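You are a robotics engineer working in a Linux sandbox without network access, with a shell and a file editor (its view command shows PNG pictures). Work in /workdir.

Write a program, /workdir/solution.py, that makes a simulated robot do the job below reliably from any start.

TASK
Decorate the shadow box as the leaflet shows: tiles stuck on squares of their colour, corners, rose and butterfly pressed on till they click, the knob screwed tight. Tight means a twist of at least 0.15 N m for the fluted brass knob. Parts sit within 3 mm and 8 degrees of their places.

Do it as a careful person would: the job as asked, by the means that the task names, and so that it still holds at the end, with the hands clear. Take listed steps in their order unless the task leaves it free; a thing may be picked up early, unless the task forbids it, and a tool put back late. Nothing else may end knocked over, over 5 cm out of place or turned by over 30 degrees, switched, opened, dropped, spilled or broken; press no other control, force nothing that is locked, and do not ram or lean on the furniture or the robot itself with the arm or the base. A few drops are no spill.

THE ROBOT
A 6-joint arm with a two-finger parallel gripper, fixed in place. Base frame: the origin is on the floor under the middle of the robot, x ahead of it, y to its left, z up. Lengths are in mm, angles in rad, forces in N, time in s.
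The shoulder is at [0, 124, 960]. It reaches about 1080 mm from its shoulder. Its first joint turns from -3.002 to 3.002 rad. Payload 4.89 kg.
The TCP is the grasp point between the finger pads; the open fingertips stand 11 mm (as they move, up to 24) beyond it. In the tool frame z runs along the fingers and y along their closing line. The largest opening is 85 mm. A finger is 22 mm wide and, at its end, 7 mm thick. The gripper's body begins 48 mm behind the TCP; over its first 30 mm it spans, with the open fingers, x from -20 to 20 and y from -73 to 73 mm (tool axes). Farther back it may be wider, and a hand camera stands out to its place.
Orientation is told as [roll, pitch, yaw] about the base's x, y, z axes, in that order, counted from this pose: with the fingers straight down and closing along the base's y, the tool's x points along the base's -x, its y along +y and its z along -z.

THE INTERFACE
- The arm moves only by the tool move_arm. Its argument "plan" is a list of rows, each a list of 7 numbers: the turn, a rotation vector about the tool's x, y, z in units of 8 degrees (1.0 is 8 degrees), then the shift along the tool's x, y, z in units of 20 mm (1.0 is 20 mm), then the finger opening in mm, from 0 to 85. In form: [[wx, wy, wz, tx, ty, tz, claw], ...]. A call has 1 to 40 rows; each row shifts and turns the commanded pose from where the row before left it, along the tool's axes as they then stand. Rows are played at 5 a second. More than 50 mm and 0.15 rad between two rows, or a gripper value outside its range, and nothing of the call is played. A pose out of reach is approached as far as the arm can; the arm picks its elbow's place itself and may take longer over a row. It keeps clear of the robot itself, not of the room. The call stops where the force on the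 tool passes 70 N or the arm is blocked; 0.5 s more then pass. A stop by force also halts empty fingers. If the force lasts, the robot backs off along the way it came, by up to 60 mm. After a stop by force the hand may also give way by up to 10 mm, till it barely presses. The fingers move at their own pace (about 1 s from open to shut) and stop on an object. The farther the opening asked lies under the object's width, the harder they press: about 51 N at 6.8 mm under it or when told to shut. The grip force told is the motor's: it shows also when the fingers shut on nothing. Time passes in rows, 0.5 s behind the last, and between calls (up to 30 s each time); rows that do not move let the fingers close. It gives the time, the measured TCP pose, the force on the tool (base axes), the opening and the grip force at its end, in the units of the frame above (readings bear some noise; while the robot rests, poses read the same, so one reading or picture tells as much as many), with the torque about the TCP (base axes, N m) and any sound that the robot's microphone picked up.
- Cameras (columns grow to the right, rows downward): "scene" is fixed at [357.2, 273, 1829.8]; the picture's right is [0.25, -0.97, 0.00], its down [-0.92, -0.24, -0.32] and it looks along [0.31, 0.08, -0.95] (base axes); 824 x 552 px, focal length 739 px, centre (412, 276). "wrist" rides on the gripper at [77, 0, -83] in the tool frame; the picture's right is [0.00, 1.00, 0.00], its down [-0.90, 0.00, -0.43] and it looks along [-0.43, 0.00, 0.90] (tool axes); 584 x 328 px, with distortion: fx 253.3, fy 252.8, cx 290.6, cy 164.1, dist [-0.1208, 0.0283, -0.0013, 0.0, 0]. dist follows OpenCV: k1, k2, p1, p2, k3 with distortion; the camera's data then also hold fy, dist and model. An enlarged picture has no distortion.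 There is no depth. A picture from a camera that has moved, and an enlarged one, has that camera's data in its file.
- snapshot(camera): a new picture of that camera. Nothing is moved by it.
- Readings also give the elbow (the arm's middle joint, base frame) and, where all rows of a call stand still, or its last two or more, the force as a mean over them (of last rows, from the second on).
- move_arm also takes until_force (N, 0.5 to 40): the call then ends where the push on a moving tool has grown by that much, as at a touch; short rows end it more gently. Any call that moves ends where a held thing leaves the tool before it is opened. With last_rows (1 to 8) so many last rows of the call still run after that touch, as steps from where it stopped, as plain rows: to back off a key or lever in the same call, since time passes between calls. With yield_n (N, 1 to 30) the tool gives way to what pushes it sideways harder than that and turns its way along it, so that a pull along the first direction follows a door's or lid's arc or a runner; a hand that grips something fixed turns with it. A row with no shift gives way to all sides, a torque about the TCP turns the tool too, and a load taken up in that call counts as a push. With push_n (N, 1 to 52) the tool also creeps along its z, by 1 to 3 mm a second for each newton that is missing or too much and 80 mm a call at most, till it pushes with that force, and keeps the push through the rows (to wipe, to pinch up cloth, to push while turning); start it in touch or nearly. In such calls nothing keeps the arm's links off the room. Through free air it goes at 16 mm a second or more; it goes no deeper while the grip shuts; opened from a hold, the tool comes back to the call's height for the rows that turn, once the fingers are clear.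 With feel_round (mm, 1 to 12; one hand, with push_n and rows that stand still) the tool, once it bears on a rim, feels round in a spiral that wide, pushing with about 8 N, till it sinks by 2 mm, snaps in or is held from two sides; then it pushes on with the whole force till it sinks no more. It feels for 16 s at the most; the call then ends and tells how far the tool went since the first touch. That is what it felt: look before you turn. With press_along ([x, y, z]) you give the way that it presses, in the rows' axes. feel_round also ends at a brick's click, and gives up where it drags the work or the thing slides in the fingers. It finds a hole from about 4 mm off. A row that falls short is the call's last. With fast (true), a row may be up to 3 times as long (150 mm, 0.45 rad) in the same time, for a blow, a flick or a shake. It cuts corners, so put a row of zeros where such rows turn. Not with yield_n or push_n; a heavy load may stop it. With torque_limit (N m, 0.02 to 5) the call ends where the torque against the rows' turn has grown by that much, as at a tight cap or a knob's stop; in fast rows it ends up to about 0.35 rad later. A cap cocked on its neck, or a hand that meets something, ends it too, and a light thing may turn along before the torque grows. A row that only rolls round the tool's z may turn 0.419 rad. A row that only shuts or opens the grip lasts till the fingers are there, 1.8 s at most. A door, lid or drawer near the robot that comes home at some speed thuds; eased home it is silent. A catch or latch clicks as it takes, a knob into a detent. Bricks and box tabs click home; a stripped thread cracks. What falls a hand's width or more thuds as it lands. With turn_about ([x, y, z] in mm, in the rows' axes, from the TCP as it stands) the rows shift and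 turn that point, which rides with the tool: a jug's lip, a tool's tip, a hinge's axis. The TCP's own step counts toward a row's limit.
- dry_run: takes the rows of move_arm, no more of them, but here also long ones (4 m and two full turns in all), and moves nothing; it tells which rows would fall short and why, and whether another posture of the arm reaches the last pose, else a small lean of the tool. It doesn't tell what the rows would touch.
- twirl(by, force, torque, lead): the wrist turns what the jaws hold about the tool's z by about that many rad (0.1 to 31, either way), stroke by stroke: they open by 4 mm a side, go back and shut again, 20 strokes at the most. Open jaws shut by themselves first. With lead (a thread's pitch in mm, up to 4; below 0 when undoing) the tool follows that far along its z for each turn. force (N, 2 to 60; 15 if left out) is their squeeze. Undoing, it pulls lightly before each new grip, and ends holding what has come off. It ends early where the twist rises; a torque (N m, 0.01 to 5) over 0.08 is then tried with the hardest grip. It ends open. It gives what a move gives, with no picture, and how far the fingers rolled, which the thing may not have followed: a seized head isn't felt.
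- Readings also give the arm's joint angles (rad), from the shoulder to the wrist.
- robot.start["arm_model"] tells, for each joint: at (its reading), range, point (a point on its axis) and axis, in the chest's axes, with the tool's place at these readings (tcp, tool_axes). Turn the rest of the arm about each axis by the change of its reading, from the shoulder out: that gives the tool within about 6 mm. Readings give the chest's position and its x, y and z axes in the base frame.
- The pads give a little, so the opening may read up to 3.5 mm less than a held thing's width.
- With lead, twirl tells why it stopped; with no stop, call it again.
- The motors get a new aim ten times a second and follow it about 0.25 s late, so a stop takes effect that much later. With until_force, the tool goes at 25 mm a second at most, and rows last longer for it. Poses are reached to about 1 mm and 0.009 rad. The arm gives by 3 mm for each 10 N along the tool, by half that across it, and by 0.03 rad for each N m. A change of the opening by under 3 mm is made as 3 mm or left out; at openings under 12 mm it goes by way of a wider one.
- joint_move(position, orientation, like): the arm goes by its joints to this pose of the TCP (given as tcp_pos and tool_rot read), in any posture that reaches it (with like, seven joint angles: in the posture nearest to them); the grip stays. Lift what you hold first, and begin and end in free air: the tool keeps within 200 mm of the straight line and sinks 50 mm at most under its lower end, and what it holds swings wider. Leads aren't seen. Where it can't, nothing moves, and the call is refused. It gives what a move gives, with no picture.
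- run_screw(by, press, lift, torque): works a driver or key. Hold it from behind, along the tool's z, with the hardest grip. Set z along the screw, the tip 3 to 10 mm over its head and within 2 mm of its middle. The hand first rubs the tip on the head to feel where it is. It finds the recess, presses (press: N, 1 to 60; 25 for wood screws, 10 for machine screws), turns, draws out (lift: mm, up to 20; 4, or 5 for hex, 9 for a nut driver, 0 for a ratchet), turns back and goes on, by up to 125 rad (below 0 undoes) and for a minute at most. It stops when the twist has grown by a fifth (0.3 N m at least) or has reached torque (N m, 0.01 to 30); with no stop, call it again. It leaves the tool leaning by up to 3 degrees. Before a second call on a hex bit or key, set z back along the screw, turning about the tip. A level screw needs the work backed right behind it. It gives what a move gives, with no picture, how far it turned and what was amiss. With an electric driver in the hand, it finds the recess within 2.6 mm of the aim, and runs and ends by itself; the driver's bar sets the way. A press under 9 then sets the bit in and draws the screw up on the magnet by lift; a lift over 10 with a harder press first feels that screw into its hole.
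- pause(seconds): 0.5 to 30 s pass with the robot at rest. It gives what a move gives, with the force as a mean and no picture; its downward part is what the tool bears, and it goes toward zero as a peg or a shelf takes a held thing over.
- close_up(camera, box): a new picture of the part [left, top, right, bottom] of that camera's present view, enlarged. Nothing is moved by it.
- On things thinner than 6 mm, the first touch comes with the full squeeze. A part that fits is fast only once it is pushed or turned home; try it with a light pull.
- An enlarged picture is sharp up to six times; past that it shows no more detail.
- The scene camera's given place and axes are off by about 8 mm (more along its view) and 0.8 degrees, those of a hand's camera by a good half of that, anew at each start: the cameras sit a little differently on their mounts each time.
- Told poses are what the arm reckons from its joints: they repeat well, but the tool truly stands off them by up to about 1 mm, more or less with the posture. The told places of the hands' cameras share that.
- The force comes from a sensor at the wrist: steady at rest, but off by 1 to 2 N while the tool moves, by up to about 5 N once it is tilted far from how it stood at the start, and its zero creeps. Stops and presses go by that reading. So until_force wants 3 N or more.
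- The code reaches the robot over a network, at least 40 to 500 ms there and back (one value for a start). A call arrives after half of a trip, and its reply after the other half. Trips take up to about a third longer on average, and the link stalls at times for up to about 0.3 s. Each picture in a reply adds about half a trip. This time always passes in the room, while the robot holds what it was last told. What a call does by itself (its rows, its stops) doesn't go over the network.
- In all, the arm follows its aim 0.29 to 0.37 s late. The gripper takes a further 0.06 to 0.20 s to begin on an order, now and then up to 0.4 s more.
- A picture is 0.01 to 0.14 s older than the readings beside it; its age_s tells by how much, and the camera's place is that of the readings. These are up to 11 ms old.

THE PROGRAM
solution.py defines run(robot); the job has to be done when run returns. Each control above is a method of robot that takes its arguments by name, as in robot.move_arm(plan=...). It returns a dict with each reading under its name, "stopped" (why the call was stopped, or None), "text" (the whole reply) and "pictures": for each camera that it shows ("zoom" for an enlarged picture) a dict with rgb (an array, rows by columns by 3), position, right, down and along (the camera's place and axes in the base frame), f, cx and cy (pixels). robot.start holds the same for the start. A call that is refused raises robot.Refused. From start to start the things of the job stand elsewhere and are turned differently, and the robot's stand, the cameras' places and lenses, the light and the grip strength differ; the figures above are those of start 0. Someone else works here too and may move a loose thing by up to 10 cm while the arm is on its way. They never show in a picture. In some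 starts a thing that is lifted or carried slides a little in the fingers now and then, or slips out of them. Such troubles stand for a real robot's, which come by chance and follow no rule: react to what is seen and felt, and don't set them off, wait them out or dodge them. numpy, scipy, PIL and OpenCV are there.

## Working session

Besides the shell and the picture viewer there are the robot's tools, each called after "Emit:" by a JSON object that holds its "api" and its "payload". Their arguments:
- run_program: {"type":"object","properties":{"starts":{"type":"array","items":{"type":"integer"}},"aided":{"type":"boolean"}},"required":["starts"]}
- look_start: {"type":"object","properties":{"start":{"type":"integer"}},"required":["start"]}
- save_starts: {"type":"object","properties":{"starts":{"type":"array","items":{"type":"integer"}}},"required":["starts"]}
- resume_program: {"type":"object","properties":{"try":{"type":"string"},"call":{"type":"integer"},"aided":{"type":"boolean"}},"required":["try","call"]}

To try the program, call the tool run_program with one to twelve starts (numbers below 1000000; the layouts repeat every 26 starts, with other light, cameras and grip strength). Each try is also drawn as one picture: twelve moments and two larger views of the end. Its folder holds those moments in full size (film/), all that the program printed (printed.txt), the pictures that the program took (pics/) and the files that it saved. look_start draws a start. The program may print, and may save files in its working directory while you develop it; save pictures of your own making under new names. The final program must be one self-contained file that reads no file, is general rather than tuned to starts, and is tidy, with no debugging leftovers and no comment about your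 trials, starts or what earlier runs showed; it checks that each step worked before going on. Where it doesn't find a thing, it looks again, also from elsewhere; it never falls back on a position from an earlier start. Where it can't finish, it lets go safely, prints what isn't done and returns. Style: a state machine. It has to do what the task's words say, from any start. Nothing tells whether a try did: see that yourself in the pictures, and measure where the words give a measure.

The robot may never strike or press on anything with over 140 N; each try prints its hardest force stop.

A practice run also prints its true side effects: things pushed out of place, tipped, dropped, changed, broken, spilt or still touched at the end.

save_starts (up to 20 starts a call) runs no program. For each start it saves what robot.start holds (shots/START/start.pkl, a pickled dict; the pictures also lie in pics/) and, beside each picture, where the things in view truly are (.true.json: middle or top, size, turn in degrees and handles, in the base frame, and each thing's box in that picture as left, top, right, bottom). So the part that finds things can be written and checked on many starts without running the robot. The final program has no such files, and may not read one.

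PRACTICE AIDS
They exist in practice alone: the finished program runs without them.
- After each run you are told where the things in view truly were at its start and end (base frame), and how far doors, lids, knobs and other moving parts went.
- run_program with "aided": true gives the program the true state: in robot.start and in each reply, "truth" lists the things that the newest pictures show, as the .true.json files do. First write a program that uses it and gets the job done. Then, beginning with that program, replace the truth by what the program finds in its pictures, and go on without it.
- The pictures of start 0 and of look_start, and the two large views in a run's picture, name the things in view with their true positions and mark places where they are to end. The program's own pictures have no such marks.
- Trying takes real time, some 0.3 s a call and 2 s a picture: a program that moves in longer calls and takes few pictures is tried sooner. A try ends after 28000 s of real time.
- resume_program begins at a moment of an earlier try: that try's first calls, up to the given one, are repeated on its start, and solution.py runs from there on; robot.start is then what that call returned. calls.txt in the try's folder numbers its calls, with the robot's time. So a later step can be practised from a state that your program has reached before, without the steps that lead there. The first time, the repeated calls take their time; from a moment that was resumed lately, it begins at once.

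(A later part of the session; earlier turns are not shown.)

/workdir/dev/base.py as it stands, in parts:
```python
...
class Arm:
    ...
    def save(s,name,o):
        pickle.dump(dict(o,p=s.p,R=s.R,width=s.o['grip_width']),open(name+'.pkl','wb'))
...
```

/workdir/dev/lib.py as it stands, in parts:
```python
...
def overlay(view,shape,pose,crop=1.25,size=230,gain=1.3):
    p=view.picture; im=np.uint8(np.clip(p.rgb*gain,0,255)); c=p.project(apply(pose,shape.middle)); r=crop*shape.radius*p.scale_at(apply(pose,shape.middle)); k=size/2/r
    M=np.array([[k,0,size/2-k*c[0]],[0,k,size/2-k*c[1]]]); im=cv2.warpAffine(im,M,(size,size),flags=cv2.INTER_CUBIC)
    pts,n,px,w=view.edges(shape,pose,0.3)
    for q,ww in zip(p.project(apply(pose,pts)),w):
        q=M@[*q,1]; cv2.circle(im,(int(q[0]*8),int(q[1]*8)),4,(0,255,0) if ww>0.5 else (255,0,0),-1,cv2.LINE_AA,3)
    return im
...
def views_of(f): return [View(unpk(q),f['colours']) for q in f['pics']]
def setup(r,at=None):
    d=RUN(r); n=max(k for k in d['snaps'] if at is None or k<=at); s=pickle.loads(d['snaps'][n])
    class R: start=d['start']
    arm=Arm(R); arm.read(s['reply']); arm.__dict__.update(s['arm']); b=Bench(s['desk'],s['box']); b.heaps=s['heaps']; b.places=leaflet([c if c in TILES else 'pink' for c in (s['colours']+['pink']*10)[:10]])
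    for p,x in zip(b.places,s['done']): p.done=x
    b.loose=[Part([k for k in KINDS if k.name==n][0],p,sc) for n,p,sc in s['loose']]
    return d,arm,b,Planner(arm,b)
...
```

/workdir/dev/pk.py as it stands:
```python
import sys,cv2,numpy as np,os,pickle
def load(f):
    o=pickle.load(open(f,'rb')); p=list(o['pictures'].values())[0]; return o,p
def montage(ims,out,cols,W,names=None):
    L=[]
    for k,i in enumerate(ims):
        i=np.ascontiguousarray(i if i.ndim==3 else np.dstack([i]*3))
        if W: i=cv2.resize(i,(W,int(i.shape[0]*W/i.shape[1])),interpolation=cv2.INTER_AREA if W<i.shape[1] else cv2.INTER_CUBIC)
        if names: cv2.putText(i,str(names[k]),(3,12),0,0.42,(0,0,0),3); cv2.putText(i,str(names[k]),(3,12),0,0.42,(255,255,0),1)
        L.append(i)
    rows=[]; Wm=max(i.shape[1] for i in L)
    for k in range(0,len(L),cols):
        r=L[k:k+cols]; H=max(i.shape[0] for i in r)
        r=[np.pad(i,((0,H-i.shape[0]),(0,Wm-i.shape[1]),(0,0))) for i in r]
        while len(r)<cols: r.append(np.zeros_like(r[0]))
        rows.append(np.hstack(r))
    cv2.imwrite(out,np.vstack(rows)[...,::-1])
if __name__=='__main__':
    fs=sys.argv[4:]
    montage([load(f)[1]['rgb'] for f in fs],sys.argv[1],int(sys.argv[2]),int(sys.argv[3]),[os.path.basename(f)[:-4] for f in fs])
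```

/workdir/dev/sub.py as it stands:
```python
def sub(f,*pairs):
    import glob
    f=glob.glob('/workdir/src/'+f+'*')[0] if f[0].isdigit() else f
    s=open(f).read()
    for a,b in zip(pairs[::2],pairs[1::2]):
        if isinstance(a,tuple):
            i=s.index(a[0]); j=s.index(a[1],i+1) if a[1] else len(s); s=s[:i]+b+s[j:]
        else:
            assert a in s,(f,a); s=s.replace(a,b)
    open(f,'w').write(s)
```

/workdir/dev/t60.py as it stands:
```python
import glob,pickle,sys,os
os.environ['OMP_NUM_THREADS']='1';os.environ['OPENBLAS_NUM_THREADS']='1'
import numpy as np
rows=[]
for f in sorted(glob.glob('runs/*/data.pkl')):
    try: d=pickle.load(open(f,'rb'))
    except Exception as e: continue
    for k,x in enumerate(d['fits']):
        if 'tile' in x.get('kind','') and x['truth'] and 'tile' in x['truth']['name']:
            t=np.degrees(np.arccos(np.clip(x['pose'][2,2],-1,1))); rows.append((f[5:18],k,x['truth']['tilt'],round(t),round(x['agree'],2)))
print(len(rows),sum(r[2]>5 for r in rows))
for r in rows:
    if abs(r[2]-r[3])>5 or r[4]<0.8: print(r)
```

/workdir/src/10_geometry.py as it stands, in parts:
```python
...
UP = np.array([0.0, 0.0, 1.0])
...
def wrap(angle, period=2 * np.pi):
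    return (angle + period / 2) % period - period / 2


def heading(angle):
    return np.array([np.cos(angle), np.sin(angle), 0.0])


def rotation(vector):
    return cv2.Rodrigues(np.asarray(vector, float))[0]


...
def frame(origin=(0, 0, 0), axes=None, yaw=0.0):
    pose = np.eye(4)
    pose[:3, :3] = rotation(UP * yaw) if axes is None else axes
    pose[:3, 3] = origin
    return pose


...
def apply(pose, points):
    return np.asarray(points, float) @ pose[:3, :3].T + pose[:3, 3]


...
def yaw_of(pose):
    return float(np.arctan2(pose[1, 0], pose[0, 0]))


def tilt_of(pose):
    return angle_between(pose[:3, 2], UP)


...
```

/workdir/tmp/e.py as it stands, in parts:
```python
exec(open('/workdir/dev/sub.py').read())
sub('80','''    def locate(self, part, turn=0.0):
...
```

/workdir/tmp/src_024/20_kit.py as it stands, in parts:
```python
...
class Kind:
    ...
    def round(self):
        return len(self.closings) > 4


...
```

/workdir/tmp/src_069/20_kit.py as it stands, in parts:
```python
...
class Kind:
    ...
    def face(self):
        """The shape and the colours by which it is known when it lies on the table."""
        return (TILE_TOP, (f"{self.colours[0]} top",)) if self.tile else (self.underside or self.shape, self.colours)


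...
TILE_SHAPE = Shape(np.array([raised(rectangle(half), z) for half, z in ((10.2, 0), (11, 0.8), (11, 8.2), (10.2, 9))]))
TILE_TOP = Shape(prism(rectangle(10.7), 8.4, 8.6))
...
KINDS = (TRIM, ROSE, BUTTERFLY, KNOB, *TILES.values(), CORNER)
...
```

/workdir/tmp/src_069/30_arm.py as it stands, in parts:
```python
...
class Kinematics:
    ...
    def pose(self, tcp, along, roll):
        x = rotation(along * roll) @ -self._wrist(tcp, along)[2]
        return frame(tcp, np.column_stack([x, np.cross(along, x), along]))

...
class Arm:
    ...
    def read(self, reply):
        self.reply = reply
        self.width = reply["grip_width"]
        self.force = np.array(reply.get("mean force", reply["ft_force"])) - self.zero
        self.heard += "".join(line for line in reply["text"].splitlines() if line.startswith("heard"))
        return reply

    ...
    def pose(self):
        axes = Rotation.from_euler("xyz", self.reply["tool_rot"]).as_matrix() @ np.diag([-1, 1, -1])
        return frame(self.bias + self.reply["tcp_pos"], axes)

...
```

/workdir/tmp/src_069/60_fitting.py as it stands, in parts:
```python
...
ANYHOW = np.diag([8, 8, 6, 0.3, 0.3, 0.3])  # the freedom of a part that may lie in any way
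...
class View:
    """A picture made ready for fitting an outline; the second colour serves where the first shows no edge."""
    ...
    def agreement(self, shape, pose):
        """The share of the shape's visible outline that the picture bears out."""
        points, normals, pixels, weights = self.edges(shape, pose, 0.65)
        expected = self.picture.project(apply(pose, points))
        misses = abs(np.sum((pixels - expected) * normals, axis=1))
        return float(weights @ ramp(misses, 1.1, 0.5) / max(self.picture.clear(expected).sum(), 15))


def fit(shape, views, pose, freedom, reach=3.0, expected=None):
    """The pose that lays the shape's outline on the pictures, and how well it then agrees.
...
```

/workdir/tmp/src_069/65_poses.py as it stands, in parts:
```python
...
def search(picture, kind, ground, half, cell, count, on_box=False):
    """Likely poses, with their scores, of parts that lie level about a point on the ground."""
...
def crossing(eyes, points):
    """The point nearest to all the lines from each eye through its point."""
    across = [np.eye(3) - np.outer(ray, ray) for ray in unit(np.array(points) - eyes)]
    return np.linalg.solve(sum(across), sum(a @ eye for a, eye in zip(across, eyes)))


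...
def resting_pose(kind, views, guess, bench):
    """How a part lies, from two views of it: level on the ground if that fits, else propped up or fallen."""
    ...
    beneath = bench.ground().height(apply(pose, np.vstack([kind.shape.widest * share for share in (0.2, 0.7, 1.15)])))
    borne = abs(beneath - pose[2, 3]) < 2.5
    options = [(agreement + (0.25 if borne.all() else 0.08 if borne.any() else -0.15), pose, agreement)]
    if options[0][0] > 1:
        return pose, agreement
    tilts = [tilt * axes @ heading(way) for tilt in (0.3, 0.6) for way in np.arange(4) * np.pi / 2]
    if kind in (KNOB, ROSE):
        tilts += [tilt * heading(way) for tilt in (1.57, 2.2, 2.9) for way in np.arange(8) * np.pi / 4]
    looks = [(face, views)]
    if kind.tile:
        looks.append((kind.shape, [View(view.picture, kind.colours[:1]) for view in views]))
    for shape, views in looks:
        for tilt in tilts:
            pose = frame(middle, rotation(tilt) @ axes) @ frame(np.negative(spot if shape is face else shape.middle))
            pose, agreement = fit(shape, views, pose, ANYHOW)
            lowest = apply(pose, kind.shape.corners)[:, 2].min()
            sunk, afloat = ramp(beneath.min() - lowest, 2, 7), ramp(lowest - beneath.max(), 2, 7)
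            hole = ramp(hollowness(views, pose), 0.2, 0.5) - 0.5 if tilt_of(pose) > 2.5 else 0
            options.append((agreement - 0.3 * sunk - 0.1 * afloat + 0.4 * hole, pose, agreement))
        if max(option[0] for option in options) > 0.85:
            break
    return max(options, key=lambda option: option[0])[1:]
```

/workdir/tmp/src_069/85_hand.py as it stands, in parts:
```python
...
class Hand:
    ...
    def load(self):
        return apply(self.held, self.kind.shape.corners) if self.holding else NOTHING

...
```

```bash
cd /workdir && sed -i "s/d\['fits'\]/d.get('fits',[])/" dev/t60.py && python dev/t60.py | tail -50; cat dev/lib.py
```

```text
628 101
('020_start1/da', 10, 35, 10, 0.51)
('020_start1/da', 45, 33, 8, 0.44)
('024_start132/', 45, 0, 0, 0.75)
('024_start140/', 31, 31, 31, 0.75)
('024_start142/', 0, 0, 0, 0.79)
('025_start132/', 18, 0, 0, 0.76)
('026_start130/', 8, 0, 0, 0.71)
('027_start171/', 72, 0, 0, 0.78)
('059_start323/', 63, 26, 26, 0.78)
('059_start327/', 81, 0, 0, 0.79)
('059_start328/', 83, 25, 26, 0.73)
('059_start330/', 36, 32, 21, 0.78)
('070_start2018', 18, 31, 14, 0.73)
import glob,sys,pickle,time,json
sys.path.insert(0,'/workdir/dev')
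from pk import montage,load
for _f in sorted(glob.glob('/workdir/src/*.py')): exec(compile(open(_f).read(),_f,'exec'))
np.set_printoptions(precision=2,suppress=True,linewidth=170)
def D(s): return pickle.load(open(glob.glob(f'/workdir/runs/00[89]_start{s}/data.pkl')[0],'rb'))
def white_of(d):
    p=Picture(d['pics'].get('cal0_0') or d['pics']['cal0'],d['C']); pts=np.array([(a*sx,b*sy,0) for a,b in ((90,90),(95,118),(118,95)) for sx in(1,-1) for sy in (1,-1)])
    px=p.project(apply(d['B'],pts)); c=np.median(sample(blur(p.rgb,2),px[p.shows(px)][None])[0],0); return c/c[1]
def overlay(view,shape,pose,crop=1.25,size=230,gain=1.3):
    p=view.picture; im=np.uint8(np.clip(p.rgb*gain,0,255)); c=p.project(apply(pose,shape.middle)); r=crop*shape.radius*p.scale_at(apply(pose,shape.middle)); k=size/2/r
    M=np.array([[k,0,size/2-k*c[0]],[0,k,size/2-k*c[1]]]); im=cv2.warpAffine(im,M,(size,size),flags=cv2.INTER_CUBIC)
    pts,n,px,w=view.edges(shape,pose,0.3)
    for q,ww in zip(p.project(apply(pose,pts)),w):
        q=M@[*q,1]; cv2.circle(im,(int(q[0]*8),int(q[1]*8)),4,(0,255,0) if ww>0.5 else (255,0,0),-1,cv2.LINE_AA,3)
    return im
def unpk(q):
    p=Picture.__new__(Picture); p.__dict__.update(q); p.rgb=np.float32(cv2.imdecode(q['rgb'],1)); p.hidden=np.unpackbits(q['hidden'])[:p.rgb[...,0].size].reshape(p.rgb.shape[:2]); return p
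def RUN(r): return pickle.load(open(glob.glob(f'/workdir/runs/{r}*/data.pkl')[0],'rb'))
def views_of(f): return [View(unpk(q),f['colours']) for q in f['pics']]
def setup(r,at=None):
    d=RUN(r); n=max(k for k in d['snaps'] if at is None or k<=at); s=pickle.loads(d['snaps'][n])
    class R: start=d['start']
    arm=Arm(R); arm.read(s['reply']); arm.__dict__.update(s['arm']); b=Bench(s['desk'],s['box']); b.heaps=s['heaps']; b.places=leaflet([c if c in TILES else 'pink' for c in (s['colours']+['pink']*10)[:10]])
    for p,x in zip(b.places,s['done']): p.done=x
    b.loose=[Part([k for k in KINDS if k.name==n][0],p,sc) for n,p,sc in s['loose']]
    return d,arm,b,Planner(arm,b)
def picfile(r,call):
    calls=[int(l.split()[0]) for l in open(f'/workdir/runs/{r}/calls.txt') if 'close_up' in l]
    files=sorted(glob.glob(f'/workdir/runs/{r}/pics/*_zoom.png'),key=lambda f:int(f.split('/')[-1].split('_')[0]))
    return files[int(np.argmin(abs(np.array(calls)-int(call))))]
```

```bash
cd /workdir && cat > dev/t61.py <<'E'
exec(open('/workdir/dev/lib.py').read())
ims=[]
for r,k in (('070_start2018',18),('059_start330',36),('059_start328',83),('059_start323',63)):
    d,arm,b,pl=setup(r); f=d['fits'][k]; kind=[x for x in KINDS if x.name==f['kind']][0]; views=views_of(f); t=f['truth']
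    whole=[View(v.picture,kind.colours[:1]) for v in views]
    p0=f['pose']; mid=apply(p0,TILE_SHAPE.middle); res=[]
    for shape,vs in ((TILE_TOP,views),(TILE_SHAPE,whole)):
      for tilt in (0.3,0.55):
        for way in np.arange(8)*np.pi/4:
            for dz in (0,3):
                g=frame(mid+dz*UP,rotation(tilt*heading(way))@rotation(UP*yaw_of(p0)))@frame(-TILE_SHAPE.middle)
                p,a=fit(shape,vs,g,ANYHOW)
                res.append((round(a,2),'top' if shape is TILE_TOP else 'all',round(np.degrees(tilt_of(p))),(apply(p,TILE_SHAPE.middle)-t['centre']).round(1),round(min(v.agreement(TILE_TOP,p) for v in views),2),round(min(v.agreement(TILE_SHAPE,p) for v in whole),2),p))
    res.sort(key=lambda x:-x[0]); print(r,t['tilt'],kind.colours,'old',f['agree'],[round(min(v.agreement(s,p0) for v in vs),2) for s,vs in ((TILE_TOP,views),(TILE_SHAPE,whole))])
    for x in res[:5]: print('  ',*x[:-1])
    good=[x for x in res if abs(x[2]-t['tilt'])<3 and np.linalg.norm(x[3])<3]; print('  good',len(good),[x[:-1] for x in good[:2]])
    ims+=[overlay(v,TILE_TOP,p0) for v in views]+[overlay(v,TILE_TOP,(good or res)[0][-1]) for v in views]+[overlay(v,TILE_SHAPE,(good or res)[0][-1]) for v in whole]
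montage(ims,'tmp/a.png',6,0)
E
OMP_NUM_THREADS=1 python dev/t61.py; sed -n '/^def colour_score/,/^def [a-z]/p' src/40_pictures.py; sed -n '/^class View/,/^def /p' src/60_fitting.py
```

```text
070_start2018 31 ('teal', 'dark') old 0.7325147050287468 [0.73, 0.32]
   0.92 top 29 [-1.7 -0.8 -0.8] 0.92 0.68
   0.91 top 30 [-1.6 -0.7 -0.9] 0.91 0.68
   0.91 top 30 [-1.6 -0.8 -0.8] 0.91 0.69
   0.91 top 31 [-1.6 -0.8 -0.8] 0.91 0.69
   0.77 top 13 [-0.9 -1.5 -3.9] 0.77 0.33
  good 16 [(0.92, 'top', 29, array([-1.7, -0.8, -0.8]), 0.92, 0.68), (0.91, 'top', 30, array([-1.6, -0.7, -0.9]), 0.91, 0.68)]
059_start330 32 ('teal', 'dark') old 0.7798807369795054 [0.78, 0.61]
   0.92 top 32 [-2.   0.3 -0.2] 0.92 0.52
   0.91 top 32 [-2.   0.3 -0.2] 0.91 0.48
   0.9 top 32 [-2.   0.3 -0.2] 0.9 0.47
   0.89 top 32 [-2.   0.3 -0.2] 0.89 0.46
   0.78 top 22 [-1.7  0.  -2.1] 0.78 0.62
  good 23 [(0.92, 'top', 32, array([-2. ,  0.3, -0.2]), 0.92, 0.52), (0.91, 'top', 32, array([-2. ,  0.3, -0.2]), 0.91, 0.48)]
059_start328 25 ('teal', 'dark') old 0.7275533442387437 [0.88, 0.73]
   0.98 top 25 [-0.5  0.6  0.5] 0.98 0.72
   0.98 top 25 [-0.5  0.6  0.5] 0.98 0.71
   0.74 all 26 [-0.3  0.6  0.3] 0.92 0.74
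   0.74 all 26 [-0.3  0.8  0.3] 0.89 0.74
   0.72 all 26 [-0.3  0.5  0.3] 0.93 0.72
  good 13 [(0.98, 'top', 25, array([-0.5,  0.6,  0.5]), 0.98, 0.72), (0.98, 'top', 25, array([-0.5,  0.6,  0.5]), 0.98, 0.71)]
059_start323 26 ('teal', 'dark') old 0.7818421945449252 [0.94, 0.78]
   0.97 top 25 [-0.1  0.  -0.3] 0.97 0.75
   0.97 top 25 [-0.1  0.  -0.2] 0.97 0.76
   0.97 top 25 [-0.1  0.  -0.2] 0.97 0.76
   0.97 top 25 [-0.1  0.  -0.2] 0.97 0.76
   0.97 top 25 [-0.1  0.  -0.2] 0.97 0.76
  good 30 [(0.97, 'top', 25, array([-0.1,  0. , -0.3]), 0.97, 0.75), (0.97, 'top', 25, array([-0.1,  0. , -0.2]), 0.97, 0.76)]
class View:
    """A picture made ready for fitting an outline; the second colour serves where the first shows no edge."""

    def __init__(self, picture, colours):
        self.picture = picture
        self.scores = [np.float32(colour_score(picture, colour)) for colour in colours]
        self.sharp = blur(picture.rgb, 0.7)

    def mask(self, shape, pose):
        return silhouette(shape, lambda points: self.picture.project(apply(pose, points)), self.sharp.shape[:2])

    def outline(self, shape, pose):
        """Points of the shape that lie on its outline, with the outward direction in the picture."""
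        mask = self.mask(shape, pose)
        contours = cv2.findContours(mask, cv2.RETR_LIST, cv2.CHAIN_APPROX_NONE)[0]
        rim = np.vstack(contours or [np.zeros((0, 1, 2), int)])[::3, 0]
        rim = rim[self.picture.clear(rim)]
        slope = np.gradient(blur(np.float32(mask), 2))
        normals = -unit(np.stack([s[rim[:, 1], rim[:, 0]] for s in slope[::-1]], 1))
        pixels = self.picture.project(apply(pose, shape.points))
        near = cKDTree(pixels).query(rim + normals, k=3)[1]
        outermost = np.einsum("nkd,nd->nk", pixels[near], normals).argmax(1)
        return shape.points[near[np.arange(len(rim)), outermost]], normals

    def edges(self, shape, pose, width):
        """Where the picture has the shape's edges: points, normals, pixels and weights."""
        picture = self.picture
        scale = picture.scale_at(apply(pose, shape.middle))
        points, normals = self.outline(shape, pose)
        outer = len(points)
        fine = width < 0.7
        for ring, tangents in shape.marks if fine else ():
            way = unit(picture.project(apply(pose, ring + tangents)) - picture.project(apply(pose, ring)))
            points, normals = np.vstack([points, ring]), np.vstack([normals, way[:, ::-1] * [1, -1]])
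        pixels = picture.project(apply(pose, points))
        if not outer:
            return points, normals, pixels, np.zeros(len(points))
        spread = max(width * scale, 1.2)
        steps = np.linspace(-3, 3, 37) * spread
        lines = pixels[:, None] + normals[:, None] * steps[:, None]
        steps = (steps[1:] + steps[:-1]) / 2
        window = np.exp(-0.5 * (steps / spread) ** 2)
        fall, weights = 0, np.zeros(len(points))
        for score in self.scores:
            profiles = sample(blur(score, max(0.3 * spread, 1.0)), lines)
            fall = fall + np.maximum(-np.diff(profiles, axis=1), 0) * (1 - weights[:, None])
            weights = ramp(fall @ window, 0.03, 0.3)
        if fine:
            contrast = np.linalg.norm(np.diff(sample(self.sharp, lines), axis=1), axis=2)
            fall[outer:], weights[outer:] = 1, ramp(contrast[outer:] @ window, 8, 40)
            fall = fall * contrast
        strength = fall ** 2 * window + 1e-12
        offsets = strength @ steps / strength.sum(1)
        return points, normals / scale, pixels + normals * offsets[:, None], weights * picture.clear(pixels)

    def agreement(self, shape, pose):
        """The share of the shape's visible outline that the picture bears out."""
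        points, normals, pixels, weights = self.edges(shape, pose, 0.65)
        expected = self.picture.project(apply(pose, points))
        misses = abs(np.sum((pixels - expected) * normals, axis=1))
        return float(weights @ ramp(misses, 1.1, 0.5) / max(self.picture.clear(expected).sum(), 15))


def fit(shape, views, pose, freedom, reach=3.0, expected=None):
```

View /workdir/tmp/a.png

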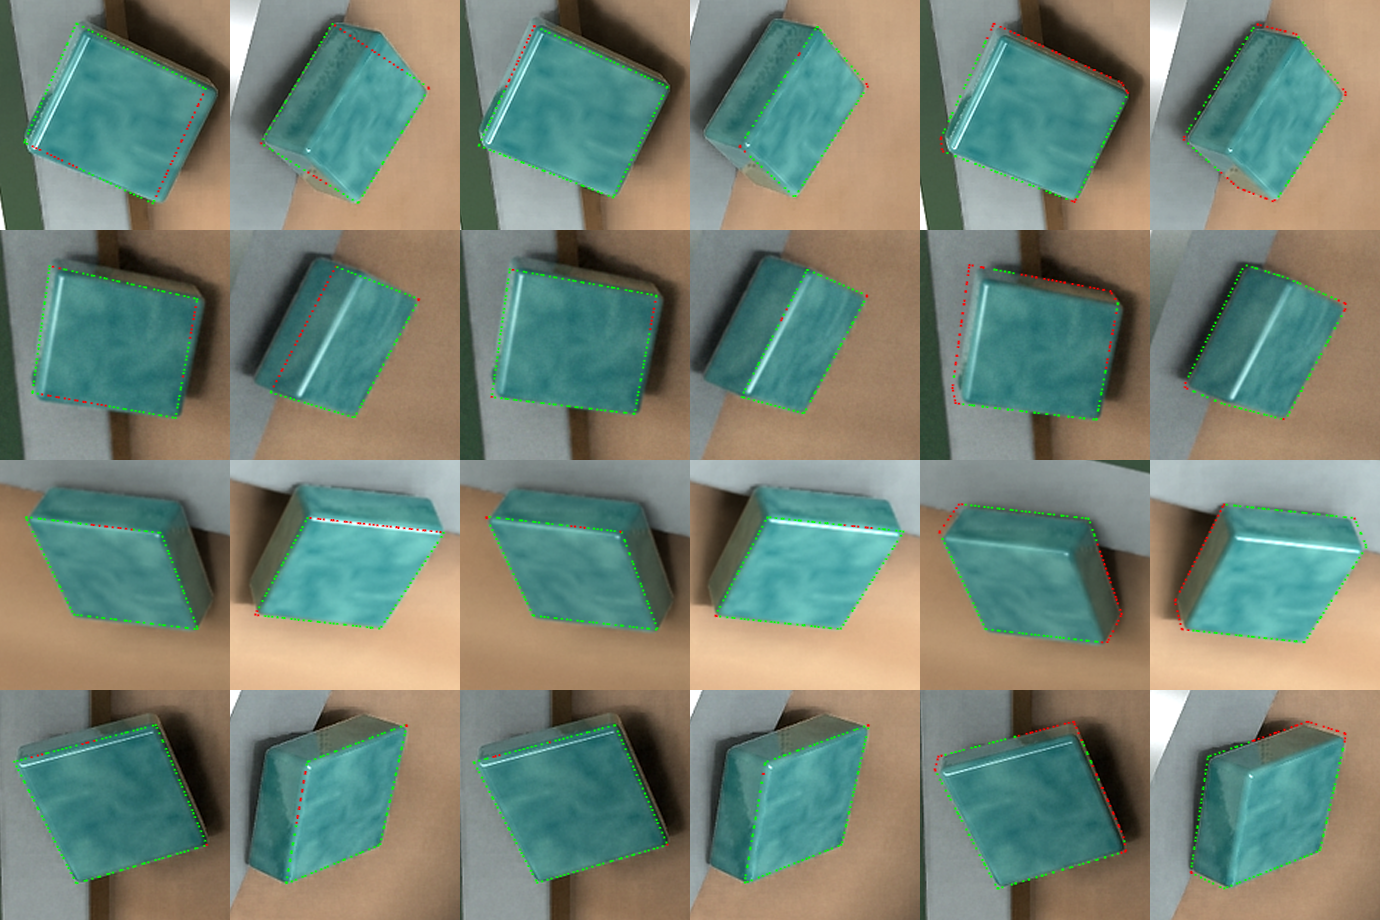

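```bash
cd /workdir && cat > dev/t62.py <<'E'
exec(open('/workdir/dev/lib.py').read())
import multiprocessing as mp
def go(r):
    out=[]
    try: d,arm,b,pl=setup(r)
    except Exception: return []
    for k,f in enumerate(d['fits']):
        t=f['truth']
        if 'tile' in f.get('kind','') and t and 'tile' in t['name'] and t['tilt']>5:
            kind=[x for x in KINDS if x.name==f['kind']][0]; f['colours']=kind.face[1]; views=views_of(f); guess=f['guess']; spot=(0,0,8.6); hits=[]
            for view in views:
                found = search(view.picture, kind, guess[:3, 3], kind.shape.radius + 35, kind.shape.radius / 30, 3,False)
                hits.append(max(found, key=lambda hit: hit[0] - np.linalg.norm(hit[1][:3, 3] - guess[:3, 3]) / 80))
            middle = crossing([view.picture.pose[:3, 3] for view in views], [apply(pose, spot) for _, pose in hits]); axes = max(hits, key=lambda hit: hit[0])[1][:3, :3]
            row=[]
            for piv in (8.6,4.5,1):
                rs=[]
                for tilt in [tilt * axes @ heading(way) for tilt in (0.3, 0.6) for way in np.arange(4) * np.pi / 2]:
                    p,a=fit(TILE_TOP,views,frame(middle,rotation(tilt)@axes)@frame((0,0,-piv)),ANYHOW)
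                    rs.append((a,abs(np.degrees(tilt_of(p))-t['tilt'])<4 and np.linalg.norm(apply(p,TILE_SHAPE.middle)-t['centre'])<3.3))
                row.append((sum(g for a,g in rs),max([a for a,g in rs if g]+[0]),max([a for a,g in rs if not g]+[0])))
            out.append((r,k,t['tilt'],row))
    return out
with mp.Pool(2) as p: R=sum(p.map(go,[r.split('/')[-2] for r in sorted(glob.glob('/workdir/runs/*/data.pkl'))],1),[])
print(len(R)); A=np.array([r[3] for r in R],float); print('none good',(A[:,:,0]==0).sum(0),'any',(A[:,:,0].sum(1)==0).sum(),'mean',A[:,:,0].mean(0))
for r,a in zip(R,A):
    if a[0,1]<0.85 or a[:,2].max()>a[:,1].max()-0.05: print(*r[:3],a.ravel())
E
time OMP_NUM_THREADS=1 OPENBLAS_NUM_THREADS=1 python dev/t62.py
```

```text
101
none good [5 0 0] any 0 mean [4.36 5.03 4.88]
020_start1 10 35 [0.   0.   0.61 1.   0.99 0.61 3.   0.99 0.52]
020_start1 45 33 [1.   0.71 0.43 2.   0.72 0.46 2.   0.71 0.49]
024_start132 35 32 [3.   0.78 0.77 4.   0.78 0.74 3.   0.78 0.71]
024_start140 31 31 [0.   0.   0.58 1.   0.93 0.57 3.   0.93 0.73]
024_start140 36 26 [8.   0.81 0.   8.   0.8  0.   5.   0.8  0.48]
036_start213 36 26 [2.   0.84 0.76 4.   0.8  0.59 5.   0.79 0.51]
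059_start323 63 26 [2.   0.5  0.64 3.   0.97 0.74 6.   0.97 0.48]
059_start328 83 25 [0.   0.   0.66 1.   0.98 0.66 1.   0.97 0.64]
059_start330 36 32 [0.   0.   0.78 1.   0.89 0.76 4.   0.89 0.6 ]
059_start330 81 22 [7.   0.96 0.94 5.   0.95 0.95 5.   0.96 0.64]
070_start2018 18 31 [0.   0.   0.73 1.   0.91 0.75 2.   0.92 0.73]
real	1m15.991s
user	2m26.324s
sys	0m1.380s
```

```bash
cd /workdir && python - <<'E'
exec(open('dev/sub.py').read())
sub('65','''    looks = [(face, views)]
    if kind.tile:
        looks.append((kind.shape, [View(view.picture, kind.colours[:1]) for view in views]))
    for shape, views in looks:
        for tilt in tilts:
            pose = frame(middle, rotation(tilt) @ axes) @ frame(np.negative(spot if shape is face else shape.middle))
''','''    looks = [(face, views, spot)]
    if kind.tile:  # a lit side may pass for a part of the top, so that the middle found lies deep in the tile
        looks += [(face, views, UP), (face, views, kind.shape.middle),
                  (kind.shape, [View(view.picture, kind.colours[:1]) for view in views], kind.shape.middle)]
    for shape, views, pivot in looks:
        for tilt in tilts:
            pose = frame(middle, rotation(tilt) @ axes) @ frame(np.negative(pivot))
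''')
E
cat > dev/t63.py <<'E'
exec(open('/workdir/dev/lib.py').read())
import multiprocessing as mp
def go(r):
    out=[]
    try: d,arm,b,pl=setup(r)
    except Exception: return []
    for k,f in enumerate(d['fits']):
        t=f['truth']
        if 'tile' in f.get('kind','') and t and 'tile' in t['name']:
            kind=[x for x in KINDS if x.name==f['kind']][0]; f['colours']=kind.face[1]
            p,a=resting_pose(kind,views_of(f),f['guess'],b)
            out.append((r,k,t['tilt'],round(np.degrees(tilt_of(p))),round(a,2),round(np.linalg.norm(apply(p,TILE_SHAPE.middle)-t['centre']),1),round(np.degrees(wrap(yaw_of(p)-np.radians(t['yaw']),np.pi/2)))))
    return out
with mp.Pool(2) as p: R=sum(p.map(go,[r.split('/')[-2] for r in sorted(glob.glob('/workdir/runs/*/data.pkl'))],1),[])
print(len(R))
for r in R:
    if abs(r[2]-r[3])>3 or r[4]<0.8 or r[5]>3.2: print(*r)
E
time OMP_NUM_THREADS=1 OPENBLAS_NUM_THREADS=1 python dev/t63.py
python - <<'E'
from PIL import Image,ImageDraw
import json,numpy as np,glob
d='/workdir/runs/069_start2018/pics/'
def crop(n,P,r=36):
    j=json.load(open(d+n+'_zoom.json')); i=Image.open(d+n+'_zoom.png').convert('RGB'); v=np.array(P)-j['position']; z=v@j['along']
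    u,w=j['cx']+j['f']*(v@j['right'])/z,j['cy']+j['f']*(v@j['down'])/z; s=j['f']*r/z
    if z<0 or not(0<u<i.size[0] and 0<w<i.size[1]): return None
    c=i.crop((int(u-s),int(w-s),int(u+s),int(w+s))).resize((250,250),Image.LANCZOS); ImageDraw.Draw(c).text((3,3),n,fill='red'); return c
out=[c for n in '455 457 460 466 604 607 610 619 738 740 749 751'.split() for c in [crop(n,(441,139,739))] if c]
W=Image.new('RGB',(1500,250*((len(out)+5)//6)))
for k,c in enumerate(out): W.paste(c,(250*(k%6),250*(k//6)))
W.save('/workdir/tmp/a.png')
E
```

```text
613
024_start132 45 0 0 0.75 1.2 0
025_start132 18 0 0 0.76 1.2 0
026_start130 0 0 4 0.98 1.5 1
026_start130 8 0 0 0.72 1.2 0
027_start171 72 0 0 0.78 1.0 0
059_start327 81 0 0 0.79 0.3 -1
real	1m27.610s
user	2m48.462s
sys	0m1.776s
Traceback (most recent call last):
AttributeError: '_idat' object has no attribute 'fileno'

During handling of the above exception, another exception occurred:

Traceback (most recent call last):
  File "<stdin>", line 12, in <module>
ValueError: cannot write empty image
```

View /workdir/tmp/a.png

```bash
cd /workdir; cat src/*.py > tmp/cand.py; diff tmp/cand.py solution.py; python -c "import ast;ast.parse(open('tmp/cand.py').read())"; wc -l tmp/cand.py; ls
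```

```text
897,901c897,900
<     looks = [(face, views, spot)]
<     if kind.tile:  # a lit side may pass for a part of the top, so that the middle found lies deep in the tile
<         looks += [(face, views, UP), (face, views, kind.shape.middle),
<                   (kind.shape, [View(view.picture, kind.colours[:1]) for view in views], kind.shape.middle)]
<     for shape, views, pivot in looks:
---
>     looks = [(face, views)]
>     if kind.tile:
>         looks.append((kind.shape, [View(view.picture, kind.colours[:1]) for view in views]))
>     for shape, views in looks:
903c902
<             pose = frame(middle, rotation(tilt) @ axes) @ frame(np.negative(pivot))
---
>             pose = frame(middle, rotation(tilt) @ axes) @ frame(np.negative(spot if shape is face else shape.middle))
2032 tmp/cand.py
__pycache__
dev
log.txt
pics
runs
shots
solution.py
src
start0
tmp
```

```bash
cd /workdir; cp tmp/cand.py solution.py; cp tmp/cand.py tmp/final_070.py; mkdir -p tmp/src_070; cp src/*.py tmp/src_070/; sed -n 880,915p solution.py; python -c "import solution; print('ok')"
```

```text
    hits = []
    for view in views:
        found = search(view.picture, kind, guess[:3, 3], kind.shape.radius + 35, kind.shape.radius / 30, 3,
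                       bench.over_box(guess[:3, 3]))
        hits.append(max(found, key=lambda hit: hit[0] - np.linalg.norm(hit[1][:3, 3] - guess[:3, 3]) / 80))
    middle = crossing([view.picture.pose[:3, 3] for view in views], [apply(pose, spot) for _, pose in hits])
    axes = max(hits, key=lambda hit: hit[0])[1][:3, :3]
    pose = frame(middle - spot, axes)
    pose, agreement = fit(face, views, pose, ANYHOW[[0, 1, 2, 5]])
    beneath = bench.ground().height(apply(pose, np.vstack([kind.shape.widest * share for share in (0.2, 0.7, 1.15)])))
    borne = abs(beneath - pose[2, 3]) < 2.5
    options = [(agreement + (0.25 if borne.all() else 0.08 if borne.any() else -0.15), pose, agreement)]
    if options[0][0] > 1:
        return pose, agreement
    tilts = [tilt * axes @ heading(way) for tilt in (0.3, 0.6) for way in np.arange(4) * np.pi / 2]
    if kind in (KNOB, ROSE):
        tilts += [tilt * heading(way) for tilt in (1.57, 2.2, 2.9) for way in np.arange(8) * np.pi / 4]
    looks = [(face, views, spot)]
    if kind.tile:  # a lit side may pass for a part of the top, so that the middle found lies deep in the tile
        looks += [(face, views, UP), (face, views, kind.shape.middle),
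                  (kind.shape, [View(view.picture, kind.colours[:1]) for view in views], kind.shape.middle)]
    for shape, views, pivot in looks:
        for tilt in tilts:
            pose = frame(middle, rotation(tilt) @ axes) @ frame(np.negative(pivot))
            pose, agreement = fit(shape, views, pose, ANYHOW)
            lowest = apply(pose, kind.shape.corners)[:, 2].min()
            sunk, afloat = ramp(beneath.min() - lowest, 2, 7), ramp(lowest - beneath.max(), 2, 7)
            hole = ramp(hollowness(views, pose), 0.2, 0.5) - 0.5 if tilt_of(pose) > 2.5 else 0
            options.append((agreement - 0.3 * sunk - 0.1 * afloat + 0.4 * hole, pose, agreement))
        if max(option[0] for option in options) > 0.85:
            break
    return max(options, key=lambda option: option[0])[1:]


# ---------------------------------------------------------------- keeping clear

ok
```

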